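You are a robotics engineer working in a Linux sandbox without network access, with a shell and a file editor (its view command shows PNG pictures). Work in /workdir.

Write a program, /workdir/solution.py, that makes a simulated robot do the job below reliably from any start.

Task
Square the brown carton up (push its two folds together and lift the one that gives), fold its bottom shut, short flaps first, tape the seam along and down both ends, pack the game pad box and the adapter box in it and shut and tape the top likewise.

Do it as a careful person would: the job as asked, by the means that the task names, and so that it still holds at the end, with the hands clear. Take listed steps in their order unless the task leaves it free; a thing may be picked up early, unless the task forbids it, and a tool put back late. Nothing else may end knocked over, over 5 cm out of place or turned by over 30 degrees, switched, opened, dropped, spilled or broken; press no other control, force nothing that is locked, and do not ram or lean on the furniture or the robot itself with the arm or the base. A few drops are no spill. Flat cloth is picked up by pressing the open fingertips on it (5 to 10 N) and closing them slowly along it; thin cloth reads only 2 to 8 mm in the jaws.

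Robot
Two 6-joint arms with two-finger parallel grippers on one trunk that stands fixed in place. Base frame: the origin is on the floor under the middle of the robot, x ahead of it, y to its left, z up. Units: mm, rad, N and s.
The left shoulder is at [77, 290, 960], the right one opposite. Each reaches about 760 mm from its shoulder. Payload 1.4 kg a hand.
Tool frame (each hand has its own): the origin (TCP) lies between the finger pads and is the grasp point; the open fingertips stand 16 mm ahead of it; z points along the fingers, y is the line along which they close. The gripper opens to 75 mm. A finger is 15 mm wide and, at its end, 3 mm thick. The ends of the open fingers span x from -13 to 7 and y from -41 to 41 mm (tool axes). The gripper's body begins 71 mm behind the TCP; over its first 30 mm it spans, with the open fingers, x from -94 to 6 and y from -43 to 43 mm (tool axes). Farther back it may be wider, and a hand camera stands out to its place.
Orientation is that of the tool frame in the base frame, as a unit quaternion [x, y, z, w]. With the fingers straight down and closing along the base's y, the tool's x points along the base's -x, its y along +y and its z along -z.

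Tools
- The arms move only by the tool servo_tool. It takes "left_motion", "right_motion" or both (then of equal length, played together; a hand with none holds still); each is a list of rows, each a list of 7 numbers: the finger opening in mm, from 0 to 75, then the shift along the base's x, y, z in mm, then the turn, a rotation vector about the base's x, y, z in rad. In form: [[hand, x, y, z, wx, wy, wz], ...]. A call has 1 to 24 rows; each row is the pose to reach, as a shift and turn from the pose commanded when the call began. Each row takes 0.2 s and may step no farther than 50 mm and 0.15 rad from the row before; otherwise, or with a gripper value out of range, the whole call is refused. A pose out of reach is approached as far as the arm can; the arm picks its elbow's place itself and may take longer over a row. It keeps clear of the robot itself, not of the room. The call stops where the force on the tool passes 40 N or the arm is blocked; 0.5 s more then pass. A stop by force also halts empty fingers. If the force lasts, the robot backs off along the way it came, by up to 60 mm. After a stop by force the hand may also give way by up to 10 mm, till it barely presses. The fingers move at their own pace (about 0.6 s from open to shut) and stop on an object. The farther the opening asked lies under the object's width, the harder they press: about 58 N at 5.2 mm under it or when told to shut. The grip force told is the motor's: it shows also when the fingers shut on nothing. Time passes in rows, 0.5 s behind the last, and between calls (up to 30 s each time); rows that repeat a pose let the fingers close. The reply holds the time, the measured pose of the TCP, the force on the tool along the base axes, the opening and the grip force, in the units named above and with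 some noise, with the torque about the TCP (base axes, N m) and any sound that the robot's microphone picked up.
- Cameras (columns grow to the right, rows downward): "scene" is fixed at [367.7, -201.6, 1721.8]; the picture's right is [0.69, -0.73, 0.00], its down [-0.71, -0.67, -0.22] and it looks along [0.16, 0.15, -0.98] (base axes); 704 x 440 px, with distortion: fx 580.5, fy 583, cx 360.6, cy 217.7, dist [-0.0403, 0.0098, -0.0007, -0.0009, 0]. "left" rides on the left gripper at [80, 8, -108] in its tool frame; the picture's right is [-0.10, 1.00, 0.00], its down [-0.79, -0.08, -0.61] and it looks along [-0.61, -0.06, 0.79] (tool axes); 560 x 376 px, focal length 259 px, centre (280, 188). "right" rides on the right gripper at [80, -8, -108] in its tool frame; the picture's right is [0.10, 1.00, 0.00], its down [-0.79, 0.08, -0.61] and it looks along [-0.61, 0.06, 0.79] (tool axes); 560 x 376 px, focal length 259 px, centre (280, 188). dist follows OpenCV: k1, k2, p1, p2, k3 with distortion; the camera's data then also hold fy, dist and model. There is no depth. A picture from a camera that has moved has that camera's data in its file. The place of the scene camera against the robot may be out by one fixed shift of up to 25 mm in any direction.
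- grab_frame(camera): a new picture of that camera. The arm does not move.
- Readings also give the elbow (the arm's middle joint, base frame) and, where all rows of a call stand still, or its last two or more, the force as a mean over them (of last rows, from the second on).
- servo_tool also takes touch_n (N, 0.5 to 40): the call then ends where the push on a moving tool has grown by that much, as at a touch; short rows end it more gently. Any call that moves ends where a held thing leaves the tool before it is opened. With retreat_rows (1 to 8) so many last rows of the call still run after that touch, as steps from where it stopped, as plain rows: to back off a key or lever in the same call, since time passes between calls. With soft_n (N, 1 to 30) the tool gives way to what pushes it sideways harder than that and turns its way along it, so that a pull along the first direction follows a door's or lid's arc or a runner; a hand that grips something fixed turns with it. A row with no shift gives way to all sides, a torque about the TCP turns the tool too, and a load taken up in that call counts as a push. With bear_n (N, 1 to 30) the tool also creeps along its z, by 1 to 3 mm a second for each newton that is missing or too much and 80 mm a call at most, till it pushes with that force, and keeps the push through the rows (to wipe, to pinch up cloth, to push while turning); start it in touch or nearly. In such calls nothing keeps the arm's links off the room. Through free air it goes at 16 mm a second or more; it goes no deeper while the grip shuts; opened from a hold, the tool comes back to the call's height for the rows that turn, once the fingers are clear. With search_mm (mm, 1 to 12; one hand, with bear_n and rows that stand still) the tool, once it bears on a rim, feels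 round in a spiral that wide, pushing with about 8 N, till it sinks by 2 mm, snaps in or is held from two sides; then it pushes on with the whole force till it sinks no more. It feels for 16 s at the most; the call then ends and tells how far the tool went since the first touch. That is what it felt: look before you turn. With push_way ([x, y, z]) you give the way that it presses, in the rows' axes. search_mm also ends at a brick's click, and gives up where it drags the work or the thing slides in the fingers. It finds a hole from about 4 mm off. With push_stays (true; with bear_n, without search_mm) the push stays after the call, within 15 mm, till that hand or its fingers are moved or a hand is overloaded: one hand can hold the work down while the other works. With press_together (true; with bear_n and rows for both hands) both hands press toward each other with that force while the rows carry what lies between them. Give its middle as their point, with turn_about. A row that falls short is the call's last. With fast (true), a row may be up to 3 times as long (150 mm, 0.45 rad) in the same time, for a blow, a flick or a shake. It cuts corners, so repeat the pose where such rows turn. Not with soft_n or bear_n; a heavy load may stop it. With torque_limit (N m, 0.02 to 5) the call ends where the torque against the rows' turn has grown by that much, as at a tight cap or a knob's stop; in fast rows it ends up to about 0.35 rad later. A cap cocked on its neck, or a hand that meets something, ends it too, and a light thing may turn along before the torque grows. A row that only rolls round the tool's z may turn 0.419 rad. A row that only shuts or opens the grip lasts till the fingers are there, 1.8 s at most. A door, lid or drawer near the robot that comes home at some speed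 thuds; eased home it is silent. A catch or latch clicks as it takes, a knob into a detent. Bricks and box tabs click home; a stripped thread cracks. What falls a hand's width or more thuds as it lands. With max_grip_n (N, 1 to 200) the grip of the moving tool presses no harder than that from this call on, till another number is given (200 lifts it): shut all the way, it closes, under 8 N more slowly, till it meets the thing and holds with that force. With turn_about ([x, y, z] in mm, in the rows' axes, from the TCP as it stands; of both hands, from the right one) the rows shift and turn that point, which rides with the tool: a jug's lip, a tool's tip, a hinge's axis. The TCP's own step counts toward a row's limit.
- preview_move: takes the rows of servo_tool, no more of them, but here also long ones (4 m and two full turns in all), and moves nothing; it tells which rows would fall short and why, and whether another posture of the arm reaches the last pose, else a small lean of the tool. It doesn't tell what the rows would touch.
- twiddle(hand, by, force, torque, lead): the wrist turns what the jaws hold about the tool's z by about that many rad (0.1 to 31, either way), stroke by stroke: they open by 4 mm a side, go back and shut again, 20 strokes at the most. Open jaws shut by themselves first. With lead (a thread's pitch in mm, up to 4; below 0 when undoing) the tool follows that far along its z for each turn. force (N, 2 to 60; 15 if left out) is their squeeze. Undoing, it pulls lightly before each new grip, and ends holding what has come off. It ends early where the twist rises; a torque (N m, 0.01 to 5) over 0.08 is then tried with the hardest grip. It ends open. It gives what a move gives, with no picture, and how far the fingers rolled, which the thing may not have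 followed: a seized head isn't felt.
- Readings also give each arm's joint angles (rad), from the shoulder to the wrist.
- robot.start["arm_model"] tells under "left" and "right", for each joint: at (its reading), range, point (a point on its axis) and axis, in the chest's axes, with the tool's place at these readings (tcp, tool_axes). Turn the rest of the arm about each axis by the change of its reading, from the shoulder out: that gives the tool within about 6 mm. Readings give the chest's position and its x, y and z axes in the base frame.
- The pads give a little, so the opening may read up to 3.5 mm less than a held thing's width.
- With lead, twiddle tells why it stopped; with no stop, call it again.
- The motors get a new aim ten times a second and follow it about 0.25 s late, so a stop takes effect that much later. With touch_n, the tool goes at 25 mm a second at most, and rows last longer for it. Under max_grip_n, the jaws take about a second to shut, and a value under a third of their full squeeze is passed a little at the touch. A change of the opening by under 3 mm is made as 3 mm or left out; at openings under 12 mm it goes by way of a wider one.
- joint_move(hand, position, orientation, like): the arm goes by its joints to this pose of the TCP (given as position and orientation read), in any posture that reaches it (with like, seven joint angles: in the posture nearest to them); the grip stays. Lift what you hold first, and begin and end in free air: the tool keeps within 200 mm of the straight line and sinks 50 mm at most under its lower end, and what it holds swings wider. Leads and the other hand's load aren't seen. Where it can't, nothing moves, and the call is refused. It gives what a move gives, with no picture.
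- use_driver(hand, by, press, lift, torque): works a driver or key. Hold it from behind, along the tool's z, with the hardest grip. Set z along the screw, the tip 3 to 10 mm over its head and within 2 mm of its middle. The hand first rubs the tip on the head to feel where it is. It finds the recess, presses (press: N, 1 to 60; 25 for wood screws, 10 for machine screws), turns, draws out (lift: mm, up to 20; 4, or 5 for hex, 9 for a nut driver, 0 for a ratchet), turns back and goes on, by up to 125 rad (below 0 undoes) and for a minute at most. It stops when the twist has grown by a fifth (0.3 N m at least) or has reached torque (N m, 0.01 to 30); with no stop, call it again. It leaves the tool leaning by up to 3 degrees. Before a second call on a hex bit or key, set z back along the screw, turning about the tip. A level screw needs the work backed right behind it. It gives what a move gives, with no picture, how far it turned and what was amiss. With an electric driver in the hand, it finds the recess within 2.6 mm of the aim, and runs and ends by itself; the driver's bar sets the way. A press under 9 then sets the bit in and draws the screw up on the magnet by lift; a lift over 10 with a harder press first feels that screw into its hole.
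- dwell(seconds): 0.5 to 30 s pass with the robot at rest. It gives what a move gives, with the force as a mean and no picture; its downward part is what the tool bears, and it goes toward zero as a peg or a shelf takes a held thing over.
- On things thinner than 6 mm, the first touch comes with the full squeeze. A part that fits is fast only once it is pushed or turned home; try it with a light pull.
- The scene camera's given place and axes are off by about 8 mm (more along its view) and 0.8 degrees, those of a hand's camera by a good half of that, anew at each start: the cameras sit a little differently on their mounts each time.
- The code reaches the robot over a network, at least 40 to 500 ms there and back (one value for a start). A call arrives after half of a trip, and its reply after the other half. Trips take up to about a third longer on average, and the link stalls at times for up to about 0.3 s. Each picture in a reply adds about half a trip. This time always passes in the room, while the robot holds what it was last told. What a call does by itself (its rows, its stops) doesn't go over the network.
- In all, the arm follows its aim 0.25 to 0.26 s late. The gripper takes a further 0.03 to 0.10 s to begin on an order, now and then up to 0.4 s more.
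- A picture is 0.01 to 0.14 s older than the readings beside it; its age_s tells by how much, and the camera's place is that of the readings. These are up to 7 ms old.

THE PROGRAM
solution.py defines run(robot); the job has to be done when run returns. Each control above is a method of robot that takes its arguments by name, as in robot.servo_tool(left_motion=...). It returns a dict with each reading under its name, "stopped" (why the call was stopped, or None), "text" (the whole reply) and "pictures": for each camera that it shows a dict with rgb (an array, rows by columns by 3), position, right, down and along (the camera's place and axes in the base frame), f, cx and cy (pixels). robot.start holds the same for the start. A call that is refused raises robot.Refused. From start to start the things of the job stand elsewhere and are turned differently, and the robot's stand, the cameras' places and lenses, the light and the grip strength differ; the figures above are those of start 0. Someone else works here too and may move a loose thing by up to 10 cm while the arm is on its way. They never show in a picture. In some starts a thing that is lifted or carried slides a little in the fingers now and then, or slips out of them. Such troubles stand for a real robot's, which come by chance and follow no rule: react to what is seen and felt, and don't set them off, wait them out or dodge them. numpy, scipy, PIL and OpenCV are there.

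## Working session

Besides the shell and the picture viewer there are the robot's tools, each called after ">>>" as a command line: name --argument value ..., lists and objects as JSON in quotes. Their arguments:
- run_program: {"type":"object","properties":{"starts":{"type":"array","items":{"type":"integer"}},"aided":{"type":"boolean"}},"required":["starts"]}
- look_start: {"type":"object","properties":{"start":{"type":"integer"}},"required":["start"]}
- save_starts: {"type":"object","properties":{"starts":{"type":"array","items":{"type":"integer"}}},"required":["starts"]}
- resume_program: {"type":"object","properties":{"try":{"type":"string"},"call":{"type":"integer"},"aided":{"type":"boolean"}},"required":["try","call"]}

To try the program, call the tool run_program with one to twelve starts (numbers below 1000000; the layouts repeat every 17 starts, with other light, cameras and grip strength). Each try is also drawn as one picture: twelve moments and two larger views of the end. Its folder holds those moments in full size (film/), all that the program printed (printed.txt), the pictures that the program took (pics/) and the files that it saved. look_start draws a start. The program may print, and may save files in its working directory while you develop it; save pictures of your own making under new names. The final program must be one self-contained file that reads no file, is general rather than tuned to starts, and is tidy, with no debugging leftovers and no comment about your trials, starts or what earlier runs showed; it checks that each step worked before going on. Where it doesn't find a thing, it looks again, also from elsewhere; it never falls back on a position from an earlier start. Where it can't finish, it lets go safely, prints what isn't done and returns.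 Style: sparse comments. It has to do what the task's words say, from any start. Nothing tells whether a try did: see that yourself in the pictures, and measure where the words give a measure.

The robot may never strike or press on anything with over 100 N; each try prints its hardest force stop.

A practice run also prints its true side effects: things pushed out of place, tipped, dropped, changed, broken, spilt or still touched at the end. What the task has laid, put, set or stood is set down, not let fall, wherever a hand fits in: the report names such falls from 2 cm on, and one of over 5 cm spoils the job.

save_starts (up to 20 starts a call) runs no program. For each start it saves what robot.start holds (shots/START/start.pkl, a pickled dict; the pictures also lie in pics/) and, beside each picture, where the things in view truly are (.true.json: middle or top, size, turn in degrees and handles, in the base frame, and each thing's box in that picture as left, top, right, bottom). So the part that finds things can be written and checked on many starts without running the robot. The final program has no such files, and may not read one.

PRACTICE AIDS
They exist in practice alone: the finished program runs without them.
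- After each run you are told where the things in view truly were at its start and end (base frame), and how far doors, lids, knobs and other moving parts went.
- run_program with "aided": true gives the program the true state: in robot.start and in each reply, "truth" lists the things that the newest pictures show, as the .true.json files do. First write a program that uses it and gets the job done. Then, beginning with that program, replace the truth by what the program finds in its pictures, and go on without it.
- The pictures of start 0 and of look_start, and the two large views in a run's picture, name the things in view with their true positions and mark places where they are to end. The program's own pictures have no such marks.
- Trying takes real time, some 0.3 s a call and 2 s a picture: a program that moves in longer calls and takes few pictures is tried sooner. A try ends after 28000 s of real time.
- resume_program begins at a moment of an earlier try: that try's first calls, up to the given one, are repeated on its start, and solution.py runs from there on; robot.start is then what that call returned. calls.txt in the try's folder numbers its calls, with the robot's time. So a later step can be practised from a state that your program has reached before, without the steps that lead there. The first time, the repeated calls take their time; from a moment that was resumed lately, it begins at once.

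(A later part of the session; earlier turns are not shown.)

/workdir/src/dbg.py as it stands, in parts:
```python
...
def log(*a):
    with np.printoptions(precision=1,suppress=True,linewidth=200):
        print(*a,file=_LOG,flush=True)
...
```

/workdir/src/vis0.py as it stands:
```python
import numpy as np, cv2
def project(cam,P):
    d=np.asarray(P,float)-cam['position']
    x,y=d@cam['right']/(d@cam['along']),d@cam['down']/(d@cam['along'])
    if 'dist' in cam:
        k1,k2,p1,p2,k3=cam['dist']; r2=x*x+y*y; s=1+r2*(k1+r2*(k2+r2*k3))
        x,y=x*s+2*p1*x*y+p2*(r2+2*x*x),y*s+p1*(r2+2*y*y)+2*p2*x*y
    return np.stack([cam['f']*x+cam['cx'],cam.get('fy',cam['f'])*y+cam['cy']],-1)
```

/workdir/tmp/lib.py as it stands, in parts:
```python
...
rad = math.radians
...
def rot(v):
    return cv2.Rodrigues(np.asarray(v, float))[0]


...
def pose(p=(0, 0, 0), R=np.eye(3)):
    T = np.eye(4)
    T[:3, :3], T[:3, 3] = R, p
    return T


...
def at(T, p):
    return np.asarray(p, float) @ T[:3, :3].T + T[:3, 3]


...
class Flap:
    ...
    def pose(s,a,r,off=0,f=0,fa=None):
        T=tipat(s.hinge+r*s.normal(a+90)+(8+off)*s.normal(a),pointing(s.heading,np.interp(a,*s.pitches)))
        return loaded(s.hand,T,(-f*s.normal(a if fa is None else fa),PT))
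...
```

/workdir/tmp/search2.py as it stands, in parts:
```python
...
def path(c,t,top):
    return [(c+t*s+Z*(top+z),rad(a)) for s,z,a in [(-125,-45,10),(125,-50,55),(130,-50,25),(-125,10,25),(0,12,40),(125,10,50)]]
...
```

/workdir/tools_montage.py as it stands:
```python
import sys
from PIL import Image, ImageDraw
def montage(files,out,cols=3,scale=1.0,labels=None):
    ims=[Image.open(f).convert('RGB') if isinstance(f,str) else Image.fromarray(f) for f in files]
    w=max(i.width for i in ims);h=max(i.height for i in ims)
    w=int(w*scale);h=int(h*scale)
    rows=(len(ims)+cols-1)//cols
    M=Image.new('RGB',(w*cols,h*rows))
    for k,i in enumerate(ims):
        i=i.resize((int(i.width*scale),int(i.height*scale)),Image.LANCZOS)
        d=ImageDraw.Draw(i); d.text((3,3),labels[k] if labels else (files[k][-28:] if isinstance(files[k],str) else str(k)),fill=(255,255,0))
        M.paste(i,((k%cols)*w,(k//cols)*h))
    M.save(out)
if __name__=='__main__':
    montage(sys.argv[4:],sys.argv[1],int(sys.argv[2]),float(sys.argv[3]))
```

>>> run_program --starts '[17,20,26,28,29,32]' --aided true

```text
start 17: the program ran to its end; ended at 73 s after 65 calls; force stops 0; side effects: none; picture: runs/046_start17/film.png
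truly, at the start (base frame, mm): brown carton middle [490.0, -85.0, 742.0], turned -90.0 degrees; game pad box middle [500.0, 125.0, 760.0], turned -90.0 degrees; brown carton inside top [445.0, -85.0, 823.0], turned -90.0 degrees; adapter box middle [500.0, 220.0, 765.0], turned -90.0 degrees; brown carton front bottom flap middle [399.0, -85.0, 742.0], turned to 0.0 degrees (shut 90.0, open 0.0); brown carton left bottom flap middle [403.0, -55.0, 748.0], turned to 0.0 degrees (shut 90.0, open 0.0); brown carton back bottom flap middle [399.0, -245.0, 751.0], turned to 0.0 degrees (shut 90.0, open 0.0); brown carton left wall middle [490.0, -55.0, 748.0], turned to 2.0 degrees (shut 90.0, open 0.0); brown carton back wall middle [490.0, -245.0, 751.0], turned to 178.0 degrees (shut 90.0, open 0.0); brown carton left top flap middle [577.0, -55.0, 748.0], turned to 0.0 degrees (shut 90.0, open 0.0); brown carton front top flap middle [581.0, -85.0, 742.0], turned to 0.0 degrees (shut 90.0, open 0.0); brown carton back top flap middle [581.0, -245.0, 751.0], turned to 0.0 degrees (shut 90.0, open 0.0)
truly, at the end (base frame, mm): brown carton middle [490.0, -85.0, 742.0], turned -90.0 degrees; game pad box middle [500.0, 125.0, 760.0], turned -90.0 degrees; brown carton inside top [445.0, -85.0, 823.0], turned -90.0 degrees; adapter box middle [500.0, 220.0, 765.0], turned -90.0 degrees; brown carton right bottom flap middle [403.0, -275.0, 745.0], turned to -0.0 degrees (shut 90.0, open 0.0); brown carton back bottom flap middle [399.0, -245.0, 751.0], turned to 0.0 degrees (shut 90.0, open 0.0); red tape gun middle [510.0, -495.0, 769.0], turned 0.0 degrees; brown carton back wall middle [490.0, -245.0, 751.0], turned to 178.0 degrees (shut 90.0, open 0.0)
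truly, parts that move: brown carton front bottom flap turns from 90 (shut) to 0 (open) degrees: 0 at the start, 0 to 0 on the way, 0 at the end; brown carton left bottom flap turns from 90 (shut) to 0 (open) degrees: 0 at the start, 0 to 0 on the way, 0 at the end; brown carton back bottom flap turns from 90 (shut) to 0 (open) degrees: 0 at the start, 0 to 0 on the way, 0 at the end; brown carton left wall turns from 90 (shut) to 0 (open) degrees: 2 at the start, 2 to 2 on the way, 2 at the end; brown carton back wall turns from 90 (shut) to 0 (open) degrees: 178 at the start, 178 to 178 on the way, 178 at the end; brown carton left top flap turns from 90 (shut) to 0 (open) degrees: 0 at the start, 0 to 0 on the way, 0 at the end; brown carton front top flap turns from 90 (shut) to 0 (open) degrees: 0 at the start, 0 to 0 on the way, 0 at the end; brown carton back top flap turns from 90 (shut) to 0 (open) degrees: 0 at the start, 0 to 0 on the way, 0 at the end

start 20: the program ran to its end; ended at 86 s after 65 calls; force stops 0; side effects: none; picture: runs/046_start20/film.png
truly, at the start (base frame, mm): brown carton middle [425.0, -120.0, 742.0], turned -74.0 degrees; game pad box middle [461.0, 101.0, 760.0], turned -97.0 degrees; brown carton inside top [382.0, -132.0, 823.0], turned -74.0 degrees; adapter box middle [456.0, 256.0, 765.0], turned -78.0 degrees; brown carton front bottom flap middle [337.0, -144.0, 742.0], turned to 0.0 degrees (shut 90.0, open 0.0); brown carton left bottom flap middle [333.0, -114.0, 748.0], turned to 0.0 degrees (shut 90.0, open 0.0); brown carton back bottom flap middle [380.0, -298.0, 751.0], turned to 0.0 degrees (shut 90.0, open 0.0); brown carton left wall middle [417.0, -91.0, 748.0], turned to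 2.0 degrees (shut 90.0, open 0.0); brown carton back wall middle [468.0, -274.0, 751.0], turned to 178.0 degrees (shut 90.0, open 0.0); brown carton left top flap middle [502.0, -67.0, 748.0], turned to 0.0 degrees (shut 90.0, open 0.0); brown carton front top flap middle [513.0, -95.0, 742.0], turned to 0.0 degrees (shut 90.0, open 0.0); brown carton back top flap middle [556.0, -249.0, 751.0], turned to 0.0 degrees (shut 90.0, open 0.0); red tape gun middle [442.0, -482.0, 769.0], turned 13.0 degrees
truly, at the end (base frame, mm): brown carton middle [425.0, -120.0, 742.0], turned -74.0 degrees; game pad box middle [461.0, 101.0, 760.0], turned -97.0 degrees; brown carton inside top [382.0, -132.0, 823.0], turned -74.0 degrees; adapter box middle [456.0, 256.0, 765.0], turned -78.0 degrees; brown carton back bottom flap middle [380.0, -298.0, 751.0], turned to 0.0 degrees (shut 90.0, open 0.0); brown carton right bottom flap middle [392.0, -326.0, 745.0], turned to -0.0 degrees (shut 90.0, open 0.0); red tape gun middle [442.0, -482.0, 769.0], turned 13.0 degrees; brown carton front bottom flap middle [337.0, -144.0, 742.0], turned to 0.0 degrees (shut 90.0, open 0.0); brown carton back wall middle [468.0, -274.0, 751.0], turned to 178.0 degrees (shut 90.0, open 0.0); brown carton left bottom flap middle [333.0, -114.0, 748.0], turned to 0.0 degrees (shut 90.0, open 0.0)
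truly, parts that move: brown carton front bottom flap turns from 90 (shut) to 0 (open) degrees: 0 at the start, 0 to 0 on the way, 0 at the end; brown carton left bottom flap turns from 90 (shut) to 0 (open) degrees: 0 at the start, 0 to 0 on the way, 0 at the end; brown carton back bottom flap turns from 90 (shut) to 0 (open) degrees: 0 at the start, 0 to 0 on the way, 0 at the end; brown carton left wall turns from 90 (shut) to 0 (open) degrees: 2 at the start, 2 to 2 on the way, 2 at the end; brown carton back wall turns from 90 (shut) to 0 (open) degrees: 178 at the start, 178 to 178 on the way, 178 at the end; brown carton left top flap turns from 90 (shut) to 0 (open) degrees: 0 at the start, 0 to 0 on the way, 0 at the end; brown carton front top flap turns from 90 (shut) to 0 (open) degrees: 0 at the start, 0 to 0 on the way, 0 at the end; brown carton back top flap turns from 90 (shut) to 0 (open) degrees: 0 at the start, 0 to 0 on the way, 0 at the end

start 26: the program ran to its end; ended at 84 s after 65 calls; force stops 0; side effects: none; picture: runs/046_start26/film.png
truly, at the start (base frame, mm): brown carton middle [410.0, -25.0, 742.0], turned -99.0 degrees; game pad box middle [435.0, 152.0, 760.0], turned -93.0 degrees; brown carton inside top [366.0, -18.0, 823.0], turned -99.0 degrees; adapter box middle [466.0, 243.0, 765.0], turned -80.0 degrees; brown carton left bottom flap middle [329.0, 19.0, 748.0], turned to 0.0 degrees (shut 90.0, open 0.0); red tape gun middle [453.0, -519.0, 769.0], turned 8.0 degrees; brown carton left wall middle [415.0, 5.0, 748.0], turned to 2.0 degrees (shut 90.0, open 0.0); brown carton front bottom flap middle [320.0, -10.0, 742.0], turned to 0.0 degrees (shut 90.0, open 0.0); brown carton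 right bottom flap middle [293.0, -198.0, 745.0], turned to -0.0 degrees (shut 90.0, open 0.0); brown carton left top flap middle [501.0, -9.0, 748.0], turned to 0.0 degrees (shut 90.0, open 0.0); brown carton right wall middle [379.0, -213.0, 745.0], turned to 2.0 degrees (shut 90.0, open 0.0); brown carton back bottom flap middle [294.0, -168.0, 751.0], turned to 0.0 degrees (shut 90.0, open 0.0); brown carton back wall middle [384.0, -183.0, 751.0], turned to 178.0 degrees (shut 90.0, open 0.0); brown carton front top flap middle [500.0, -40.0, 742.0], turned to 0.0 degrees (shut 90.0, open 0.0); brown carton back top flap middle [474.0, -198.0, 751.0], turned to 0.0 degrees (shut 90.0, open 0.0)
truly, at the end (base frame, mm): brown carton middle [410.0, -25.0, 742.0], turned -99.0 degrees; game pad box middle [435.0, 152.0, 760.0], turned -93.0 degrees; brown carton inside top [366.0, -18.0, 823.0], turned -99.0 degrees; adapter box middle [466.0, 243.0, 765.0], turned -80.0 degrees; brown carton right bottom flap middle [293.0, -198.0, 745.0], turned to -0.0 degrees (shut 90.0, open 0.0); brown carton back bottom flap middle [294.0, -168.0, 751.0], turned to 0.0 degrees (shut 90.0, open 0.0); brown carton right wall middle [379.0, -213.0, 745.0], turned to 2.0 degrees (shut 90.0, open 0.0); red tape gun middle [453.0, -519.0, 769.0], turned 8.0 degrees; brown carton left bottom flap middle [329.0, 19.0, 748.0], turned to 0.0 degrees (shut 90.0, open 0.0); brown carton back wall middle [384.0, -183.0, 751.0], turned to 178.0 degrees (shut 90.0, open 0.0); brown carton front bottom flap middle [320.0, -10.0, 742.0], turned to 0.0 degrees (shut 90.0, open 0.0); brown carton left wall middle [415.0, 5.0, 748.0], turned to 2.0 degrees (shut 90.0, open 0.0); brown carton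 back top flap middle [474.0, -198.0, 751.0], turned to 0.0 degrees (shut 90.0, open 0.0)
truly, parts that move: brown carton left bottom flap turns from 90 (shut) to 0 (open) degrees: 0 at the start, 0 to 0 on the way, 0 at the end; brown carton left wall turns from 90 (shut) to 0 (open) degrees: 2 at the start, 2 to 2 on the way, 2 at the end; brown carton front bottom flap turns from 90 (shut) to 0 (open) degrees: 0 at the start, 0 to 0 on the way, 0 at the end; brown carton right bottom flap turns from 90 (shut) to 0 (open) degrees: -0 at the start, -0 to -0 on the way, -0 at the end; brown carton left top flap turns from 90 (shut) to 0 (open) degrees: 0 at the start, 0 to 0 on the way, 0 at the end; brown carton right wall turns from 90 (shut) to 0 (open) degrees: 2 at the start, 2 to 2 on the way, 2 at the end; brown carton back bottom flap turns from 90 (shut) to 0 (open) degrees: 0 at the start, 0 to 0 on the way, 0 at the end; brown carton back wall turns from 90 (shut) to 0 (open) degrees: 178 at the start, 178 to 178 on the way, 178 at the end

start 28: the program ran to its end; ended at 86 s after 65 calls; force stops 0; side effects: none; picture: runs/046_start28/film.png
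truly, at the start (base frame, mm): brown carton middle [440.0, -67.0, 742.0], turned -92.0 degrees; game pad box middle [469.0, 110.0, 760.0], turned -77.0 degrees; brown carton inside top [396.0, -66.0, 823.0], turned -92.0 degrees; adapter box middle [440.0, 219.0, 765.0], turned -79.0 degrees; brown carton front bottom flap middle [349.0, -64.0, 742.0], turned to 0.0 degrees (shut 90.0, open 0.0); brown carton left bottom flap middle [354.0, -34.0, 748.0], turned to 0.0 degrees (shut 90.0, open 0.0); brown carton back bottom flap middle [344.0, -224.0, 751.0], turned to 0.0 degrees (shut 90.0, open 0.0); brown carton left wall middle [441.0, -37.0, 748.0], turned to 2.0 degrees (shut 90.0, open 0.0); brown carton back wall middle [435.0, -227.0, 751.0], turned to 178.0 degrees (shut 90.0, open 0.0); brown carton left top flap middle [528.0, -39.0, 748.0], turned to 0.0 degrees (shut 90.0, open 0.0); brown carton front top flap middle [531.0, -70.0, 742.0], turned to 0.0 degrees (shut 90.0, open 0.0); brown carton back top flap middle [527.0, -229.0, 751.0], turned to 0.0 degrees (shut 90.0, open 0.0)
truly, at the end (base frame, mm): brown carton middle [440.0, -67.0, 742.0], turned -92.0 degrees; game pad box middle [469.0, 110.0, 760.0], turned -77.0 degrees; brown carton inside top [396.0, -66.0, 823.0], turned -92.0 degrees; adapter box middle [440.0, 219.0, 765.0], turned -79.0 degrees; brown carton back bottom flap middle [344.0, -224.0, 751.0], turned to 0.0 degrees (shut 90.0, open 0.0); red tape gun middle [436.0, -518.0, 769.0], turned -21.0 degrees; brown carton back wall middle [435.0, -227.0, 751.0], turned to 178.0 degrees (shut 90.0, open 0.0); brown carton left bottom flap middle [354.0, -34.0, 748.0], turned to 0.0 degrees (shut 90.0, open 0.0);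 brown carton back top flap middle [527.0, -229.0, 751.0], turned to 0.0 degrees (shut 90.0, open 0.0)
truly, parts that move: brown carton front bottom flap turns from 90 (shut) to 0 (open) degrees: 0 at the start, 0 to 0 on the way, 0 at the end; brown carton left bottom flap turns from 90 (shut) to 0 (open) degrees: 0 at the start, 0 to 0 on the way, 0 at the end; brown carton back bottom flap turns from 90 (shut) to 0 (open) degrees: 0 at the start, 0 to 0 on the way, 0 at the end; brown carton left wall turns from 90 (shut) to 0 (open) degrees: 2 at the start, 2 to 2 on the way, 2 at the end; brown carton back wall turns from 90 (shut) to 0 (open) degrees: 178 at the start, 178 to 178 on the way, 178 at the end; brown carton left top flap turns from 90 (shut) to 0 (open) degrees: 0 at the start, 0 to 0 on the way, 0 at the end; brown carton front top flap turns from 90 (shut) to 0 (open) degrees: 0 at the start, 0 to 0 on the way, 0 at the end; brown carton back top flap turns from 90 (shut) to 0 (open) degrees: 0 at the start, 0 to 0 on the way, 0 at the end

start 29: the program ran to its end; ended at 106 s after 66 calls; force stops 0; side effects: none; picture: runs/046_start29/film.png
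truly, at the start (base frame, mm): brown carton middle [410.0, -13.0, 742.0], turned -101.0 degrees; game pad box middle [417.0, 156.0, 760.0], turned -94.0 degrees; brown carton inside top [366.0, -5.0, 823.0], turned -101.0 degrees; adapter box middle [393.0, 307.0, 765.0], turned -97.0 degrees; brown carton front bottom flap middle [320.0, 4.0, 742.0], turned to 0.0 degrees (shut 90.0, open 0.0); brown carton left bottom flap middle [329.0, 33.0, 748.0], turned to 0.0 degrees (shut 90.0, open 0.0); brown carton back bottom flap middle [290.0, -153.0, 751.0], turned to 0.0 degrees (shut 90.0, open 0.0); brown carton left wall middle [415.0, 16.0, 748.0], turned to 2.0 degrees (shut 90.0, open 0.0); brown carton back wall middle [380.0, -170.0, 751.0], turned to 178.0 degrees (shut 90.0, open 0.0); brown carton left top flap middle [501.0, 0.0, 748.0], turned to 0.0 degrees (shut 90.0, open 0.0); brown carton front top flap middle [500.0, -30.0, 742.0], turned to 0.0 degrees (shut 90.0, open 0.0); brown carton back top flap middle [470.0, -187.0, 751.0], turned to 0.0 degrees (shut 90.0, open 0.0)
truly, at the end (base frame, mm): game pad box middle [417.0, 156.0, 760.0], turned -94.0 degrees; brown carton inside top [366.0, -5.0, 823.0], turned -101.0 degrees; adapter box middle [393.0, 307.0, 765.0], turned -97.0 degrees; red tape gun middle [383.0, -457.0, 769.0], turned 15.0 degrees; brown carton right bottom flap middle [288.0, -184.0, 745.0], turned to -0.0 degrees (shut 90.0, open 0.0); brown carton back bottom flap middle [290.0, -153.0, 751.0], turned to 0.0 degrees (shut 90.0, open 0.0); brown carton left bottom flap middle [329.0, 33.0, 748.0], turned to 0.0 degrees (shut 90.0, open 0.0); brown carton right wall middle [374.0, -200.0, 745.0], turned to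 2.0 degrees (shut 90.0, open 0.0); brown carton back wall middle [380.0, -170.0, 751.0], turned to 178.0 degrees (shut 90.0, open 0.0); brown carton front bottom flap middle [320.0, 4.0, 742.0], turned to 0.0 degrees (shut 90.0, open 0.0); brown carton left wall middle [415.0, 16.0, 748.0], turned to 2.0 degrees (shut 90.0, open 0.0); brown carton right top flap middle [460.0, -216.0, 745.0], turned to -0.0 degrees (shut 90.0, open 0.0); brown carton back top flap middle [470.0, -187.0, 751.0], turned to 0.0 degrees (shut 90.0, open 0.0)
truly, parts that move: brown carton front bottom flap turns from 90 (shut) to 0 (open) degrees: 0 at the start, 0 to 0 on the way, 0 at the end; brown carton left bottom flap turns from 90 (shut) to 0 (open) degrees: 0 at the start, 0 to 0 on the way, 0 at the end; brown carton back bottom flap turns from 90 (shut) to 0 (open) degrees: 0 at the start, 0 to 0 on the way, 0 at the end; brown carton left wall turns from 90 (shut) to 0 (open) degrees: 2 at the start, 2 to 2 on the way, 2 at the end; brown carton back wall turns from 90 (shut) to 0 (open) degrees: 178 at the start, 178 to 178 on the way, 178 at the end; brown carton left top flap turns from 90 (shut) to 0 (open) degrees: 0 at the start, 0 to 0 on the way, 0 at the end; brown carton front top flap turns from 90 (shut) to 0 (open) degrees: 0 at the start, 0 to 0 on the way, 0 at the end; brown carton back top flap turns from 90 (shut) to 0 (open) degrees: 0 at the start, 0 to 0 on the way, 0 at the end

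start 32: the program ran to its end; ended at 93 s after 65 calls; force stops 0; side effects: none; picture: runs/046_start32/film.png
truly, at the start (base frame, mm): brown carton middle [440.0, -85.0, 742.0], turned -90.0 degrees; game pad box middle [450.0, 125.0, 760.0], turned -90.0 degrees; brown carton inside top [395.0, -85.0, 823.0], turned -90.0 degrees; adapter box middle [450.0, 220.0, 765.0], turned -90.0 degrees; brown carton left bottom flap middle [353.0, -55.0, 748.0], turned to 0.0 degrees (shut 90.0, open 0.0); brown carton front bottom flap middle [349.0, -85.0, 742.0], turned to 0.0 degrees (shut 90.0, open 0.0); brown carton back bottom flap middle [349.0, -245.0, 751.0], turned to 0.0 degrees (shut 90.0, open 0.0); brown carton left wall middle [440.0, -55.0, 748.0], turned to 2.0 degrees (shut 90.0, open 0.0); brown carton back wall middle [440.0, -245.0, 751.0], turned to 178.0 degrees (shut 90.0, open 0.0); brown carton left top flap middle [527.0, -55.0, 748.0], turned to 0.0 degrees (shut 90.0, open 0.0); brown carton front top flap middle [531.0, -85.0, 742.0], turned to 0.0 degrees (shut 90.0, open 0.0); brown carton back top flap middle [531.0, -245.0, 751.0], turned to 0.0 degrees (shut 90.0, open 0.0)
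truly, at the end (base frame, mm): brown carton middle [440.0, -85.0, 742.0], turned -90.0 degrees; game pad box middle [450.0, 125.0, 760.0], turned -90.0 degrees; brown carton inside top [395.0, -85.0, 823.0], turned -90.0 degrees; adapter box middle [450.0, 220.0, 765.0], turned -90.0 degrees; brown carton right bottom flap middle [353.0, -275.0, 745.0], turned to -0.0 degrees (shut 90.0, open 0.0); brown carton back bottom flap middle [349.0, -245.0, 751.0], turned to 0.0 degrees (shut 90.0, open 0.0); red tape gun middle [460.0, -494.0, 769.0], turned 0.0 degrees; brown carton back wall middle [440.0, -245.0, 751.0], turned to 178.0 degrees (shut 90.0, open 0.0); brown carton front bottom flap middle [349.0, -85.0, 742.0], turned to 0.0 degrees (shut 90.0, open 0.0); brown carton left bottom flap middle [353.0, -55.0, 748.0], turned to 0.0 degrees (shut 90.0, open 0.0); brown carton back top flap middle [531.0, -245.0, 751.0], turned to 0.0 degrees (shut 90.0, open 0.0)
truly, parts that move: brown carton left bottom flap turns from 90 (shut) to 0 (open) degrees: 0 at the start, 0 to 0 on the way, 0 at the end; brown carton front bottom flap turns from 90 (shut) to 0 (open) degrees: 0 at the start, 0 to 0 on the way, 0 at the end; brown carton back bottom flap turns from 90 (shut) to 0 (open) degrees: 0 at the start, 0 to 0 on the way, 0 at the end; brown carton left wall turns from 90 (shut) to 0 (open) degrees: 2 at the start, 2 to 2 on the way, 2 at the end; brown carton back wall turns from 90 (shut) to 0 (open) degrees: 178 at the start, 178 to 178 on the way, 178 at the end; brown carton left top flap turns from 90 (shut) to 0 (open) degrees: 0 at the start, 0 to 0 on the way, 0 at the end; brown carton front top flap turns from 90 (shut) to 0 (open) degrees: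 0 at the start, 0 to 0 on the way, 0 at the end; brown carton back top flap turns from 90 (shut) to 0 (open) degrees: 0 at the start, 0 to 0 on the way, 0 at the end
```

```bash
cd /workdir; ls runs/046_start17; cat > tmp/c2.py <<'E'
import pickle,glob,cv2,sys,numpy as np
sys.path.insert(0,'/workdir'); sys.path.insert(0,'/workdir/src')
from vis0 import project
from lib import *
from tools_montage import montage
def load(s):
    o=pickle.load(open(glob.glob(f'/workdir/runs/046_start{s}/**/cal.pkl',recursive=True)[0],'rb'))
    for e in o:
        e['pic']={k:(cv2.imdecode(v,1) if k=='rgb' else np.array(v) if isinstance(v,list) else v) for k,v in e['pic'].items()}
    return o
if __name__=='__main__':
    ims=[]
    for s in (17,26,29):
        o=load(s); t=[t for t in o[0]['truth'] if t['name']=='brown carton'][0]; F=pose((*t['centre'][:2],740),rot(Z*rad(t['yaw']+90)))
        for e in [e for e in o if e['cam']!='scene'][::5]:
            im=e['pic']['rgb'].copy(); P=at(F,np.array([(131,110,6),(131,-270,9),(-131,-270,9),(-131,110,6)]))
            cv2.polylines(im,[project(e['pic'],P).round().astype(np.int32)],True,(255,0,255),1); ims.append(im)
    print({k:v for k,v in e['pic'].items() if k!='rgb'})
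    montage(ims,'/workdir/tmp/a.png',4,0.85)
E
sed -i 's/montage(ims,.\/workdir\/tmp\/a.png.,4,0.85)/montage(ims,"\/workdir\/tmp\/a.png",4,0.85,[str(i) for i in range(99)])/' tmp/c2.py; cd tmp; python3 c2.py
```

```text
cal.pkl
calls.txt
film
film.png
log.txt
pics
printed.txt
rec.pkl
solution.py
{'position': array([ 353.1, -228.8, 1011. ]), 'right': array([-0.9407,  0.3369, -0.0397]), 'down': array([0.2883, 0.8556, 0.4299]), 'along': array([ 0.1788,  0.393 , -0.902 ]), 'f': 258.7, 'cx': 280.0, 'cy': 188.0, 'age_s': 0.033}
```

View /workdir/tmp/a.png

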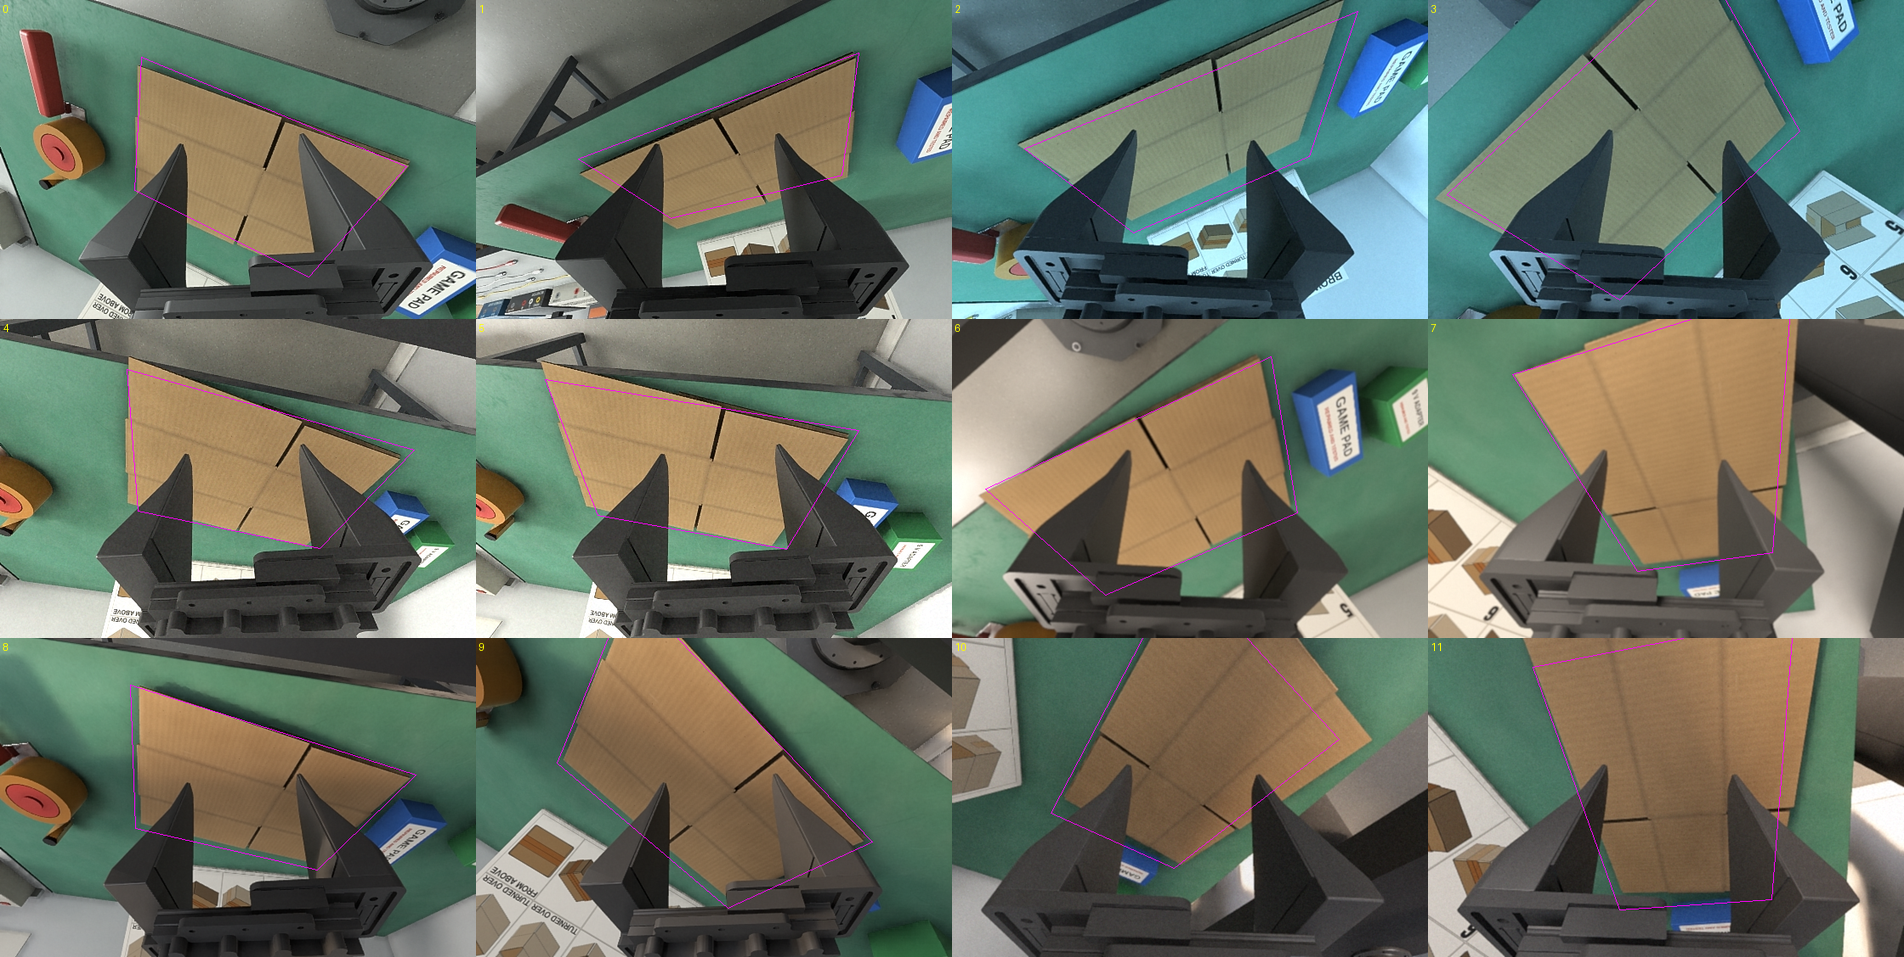

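```bash
cd /workdir/tmp; cat > c3.py <<'E'
from c2 import *
import os
ims=[]
def chroma(rgb):
    L=np.log(cv2.GaussianBlur(rgb.astype(np.float32),(0,0),0.8)+4); return np.stack([L[...,0]-L[...,1],L[...,2]-L[...,1]],-1),L[...,1]
for s in (17,20,26,28,29,32):
    o=load(s)
    for c in ('scene','left','right'):
        H=0
        for e in [e for e in o if e['cam']==c]:
            ch,l=chroma(e['pic']['rgb']); H=H+np.histogram2d(ch[...,1].ravel(),ch[...,0].ravel(),200,[[-1.2,0.8],[-1.3,0.7]])[0]
        im=cv2.applyColorMap((np.log1p(H)/np.log1p(H.max())*255).astype(np.uint8),cv2.COLORMAP_INFERNO)[:,:,::-1].copy(); im[120,::4]=255; im[::4,130]=255
        ims.append(im)
montage(ims,'a.png',6,1.3,[f'{s}{c}' for s in (17,20,26,28,29,32) for c in 'slr'])
E
python3 c3.py
```

```text
(no output)
```

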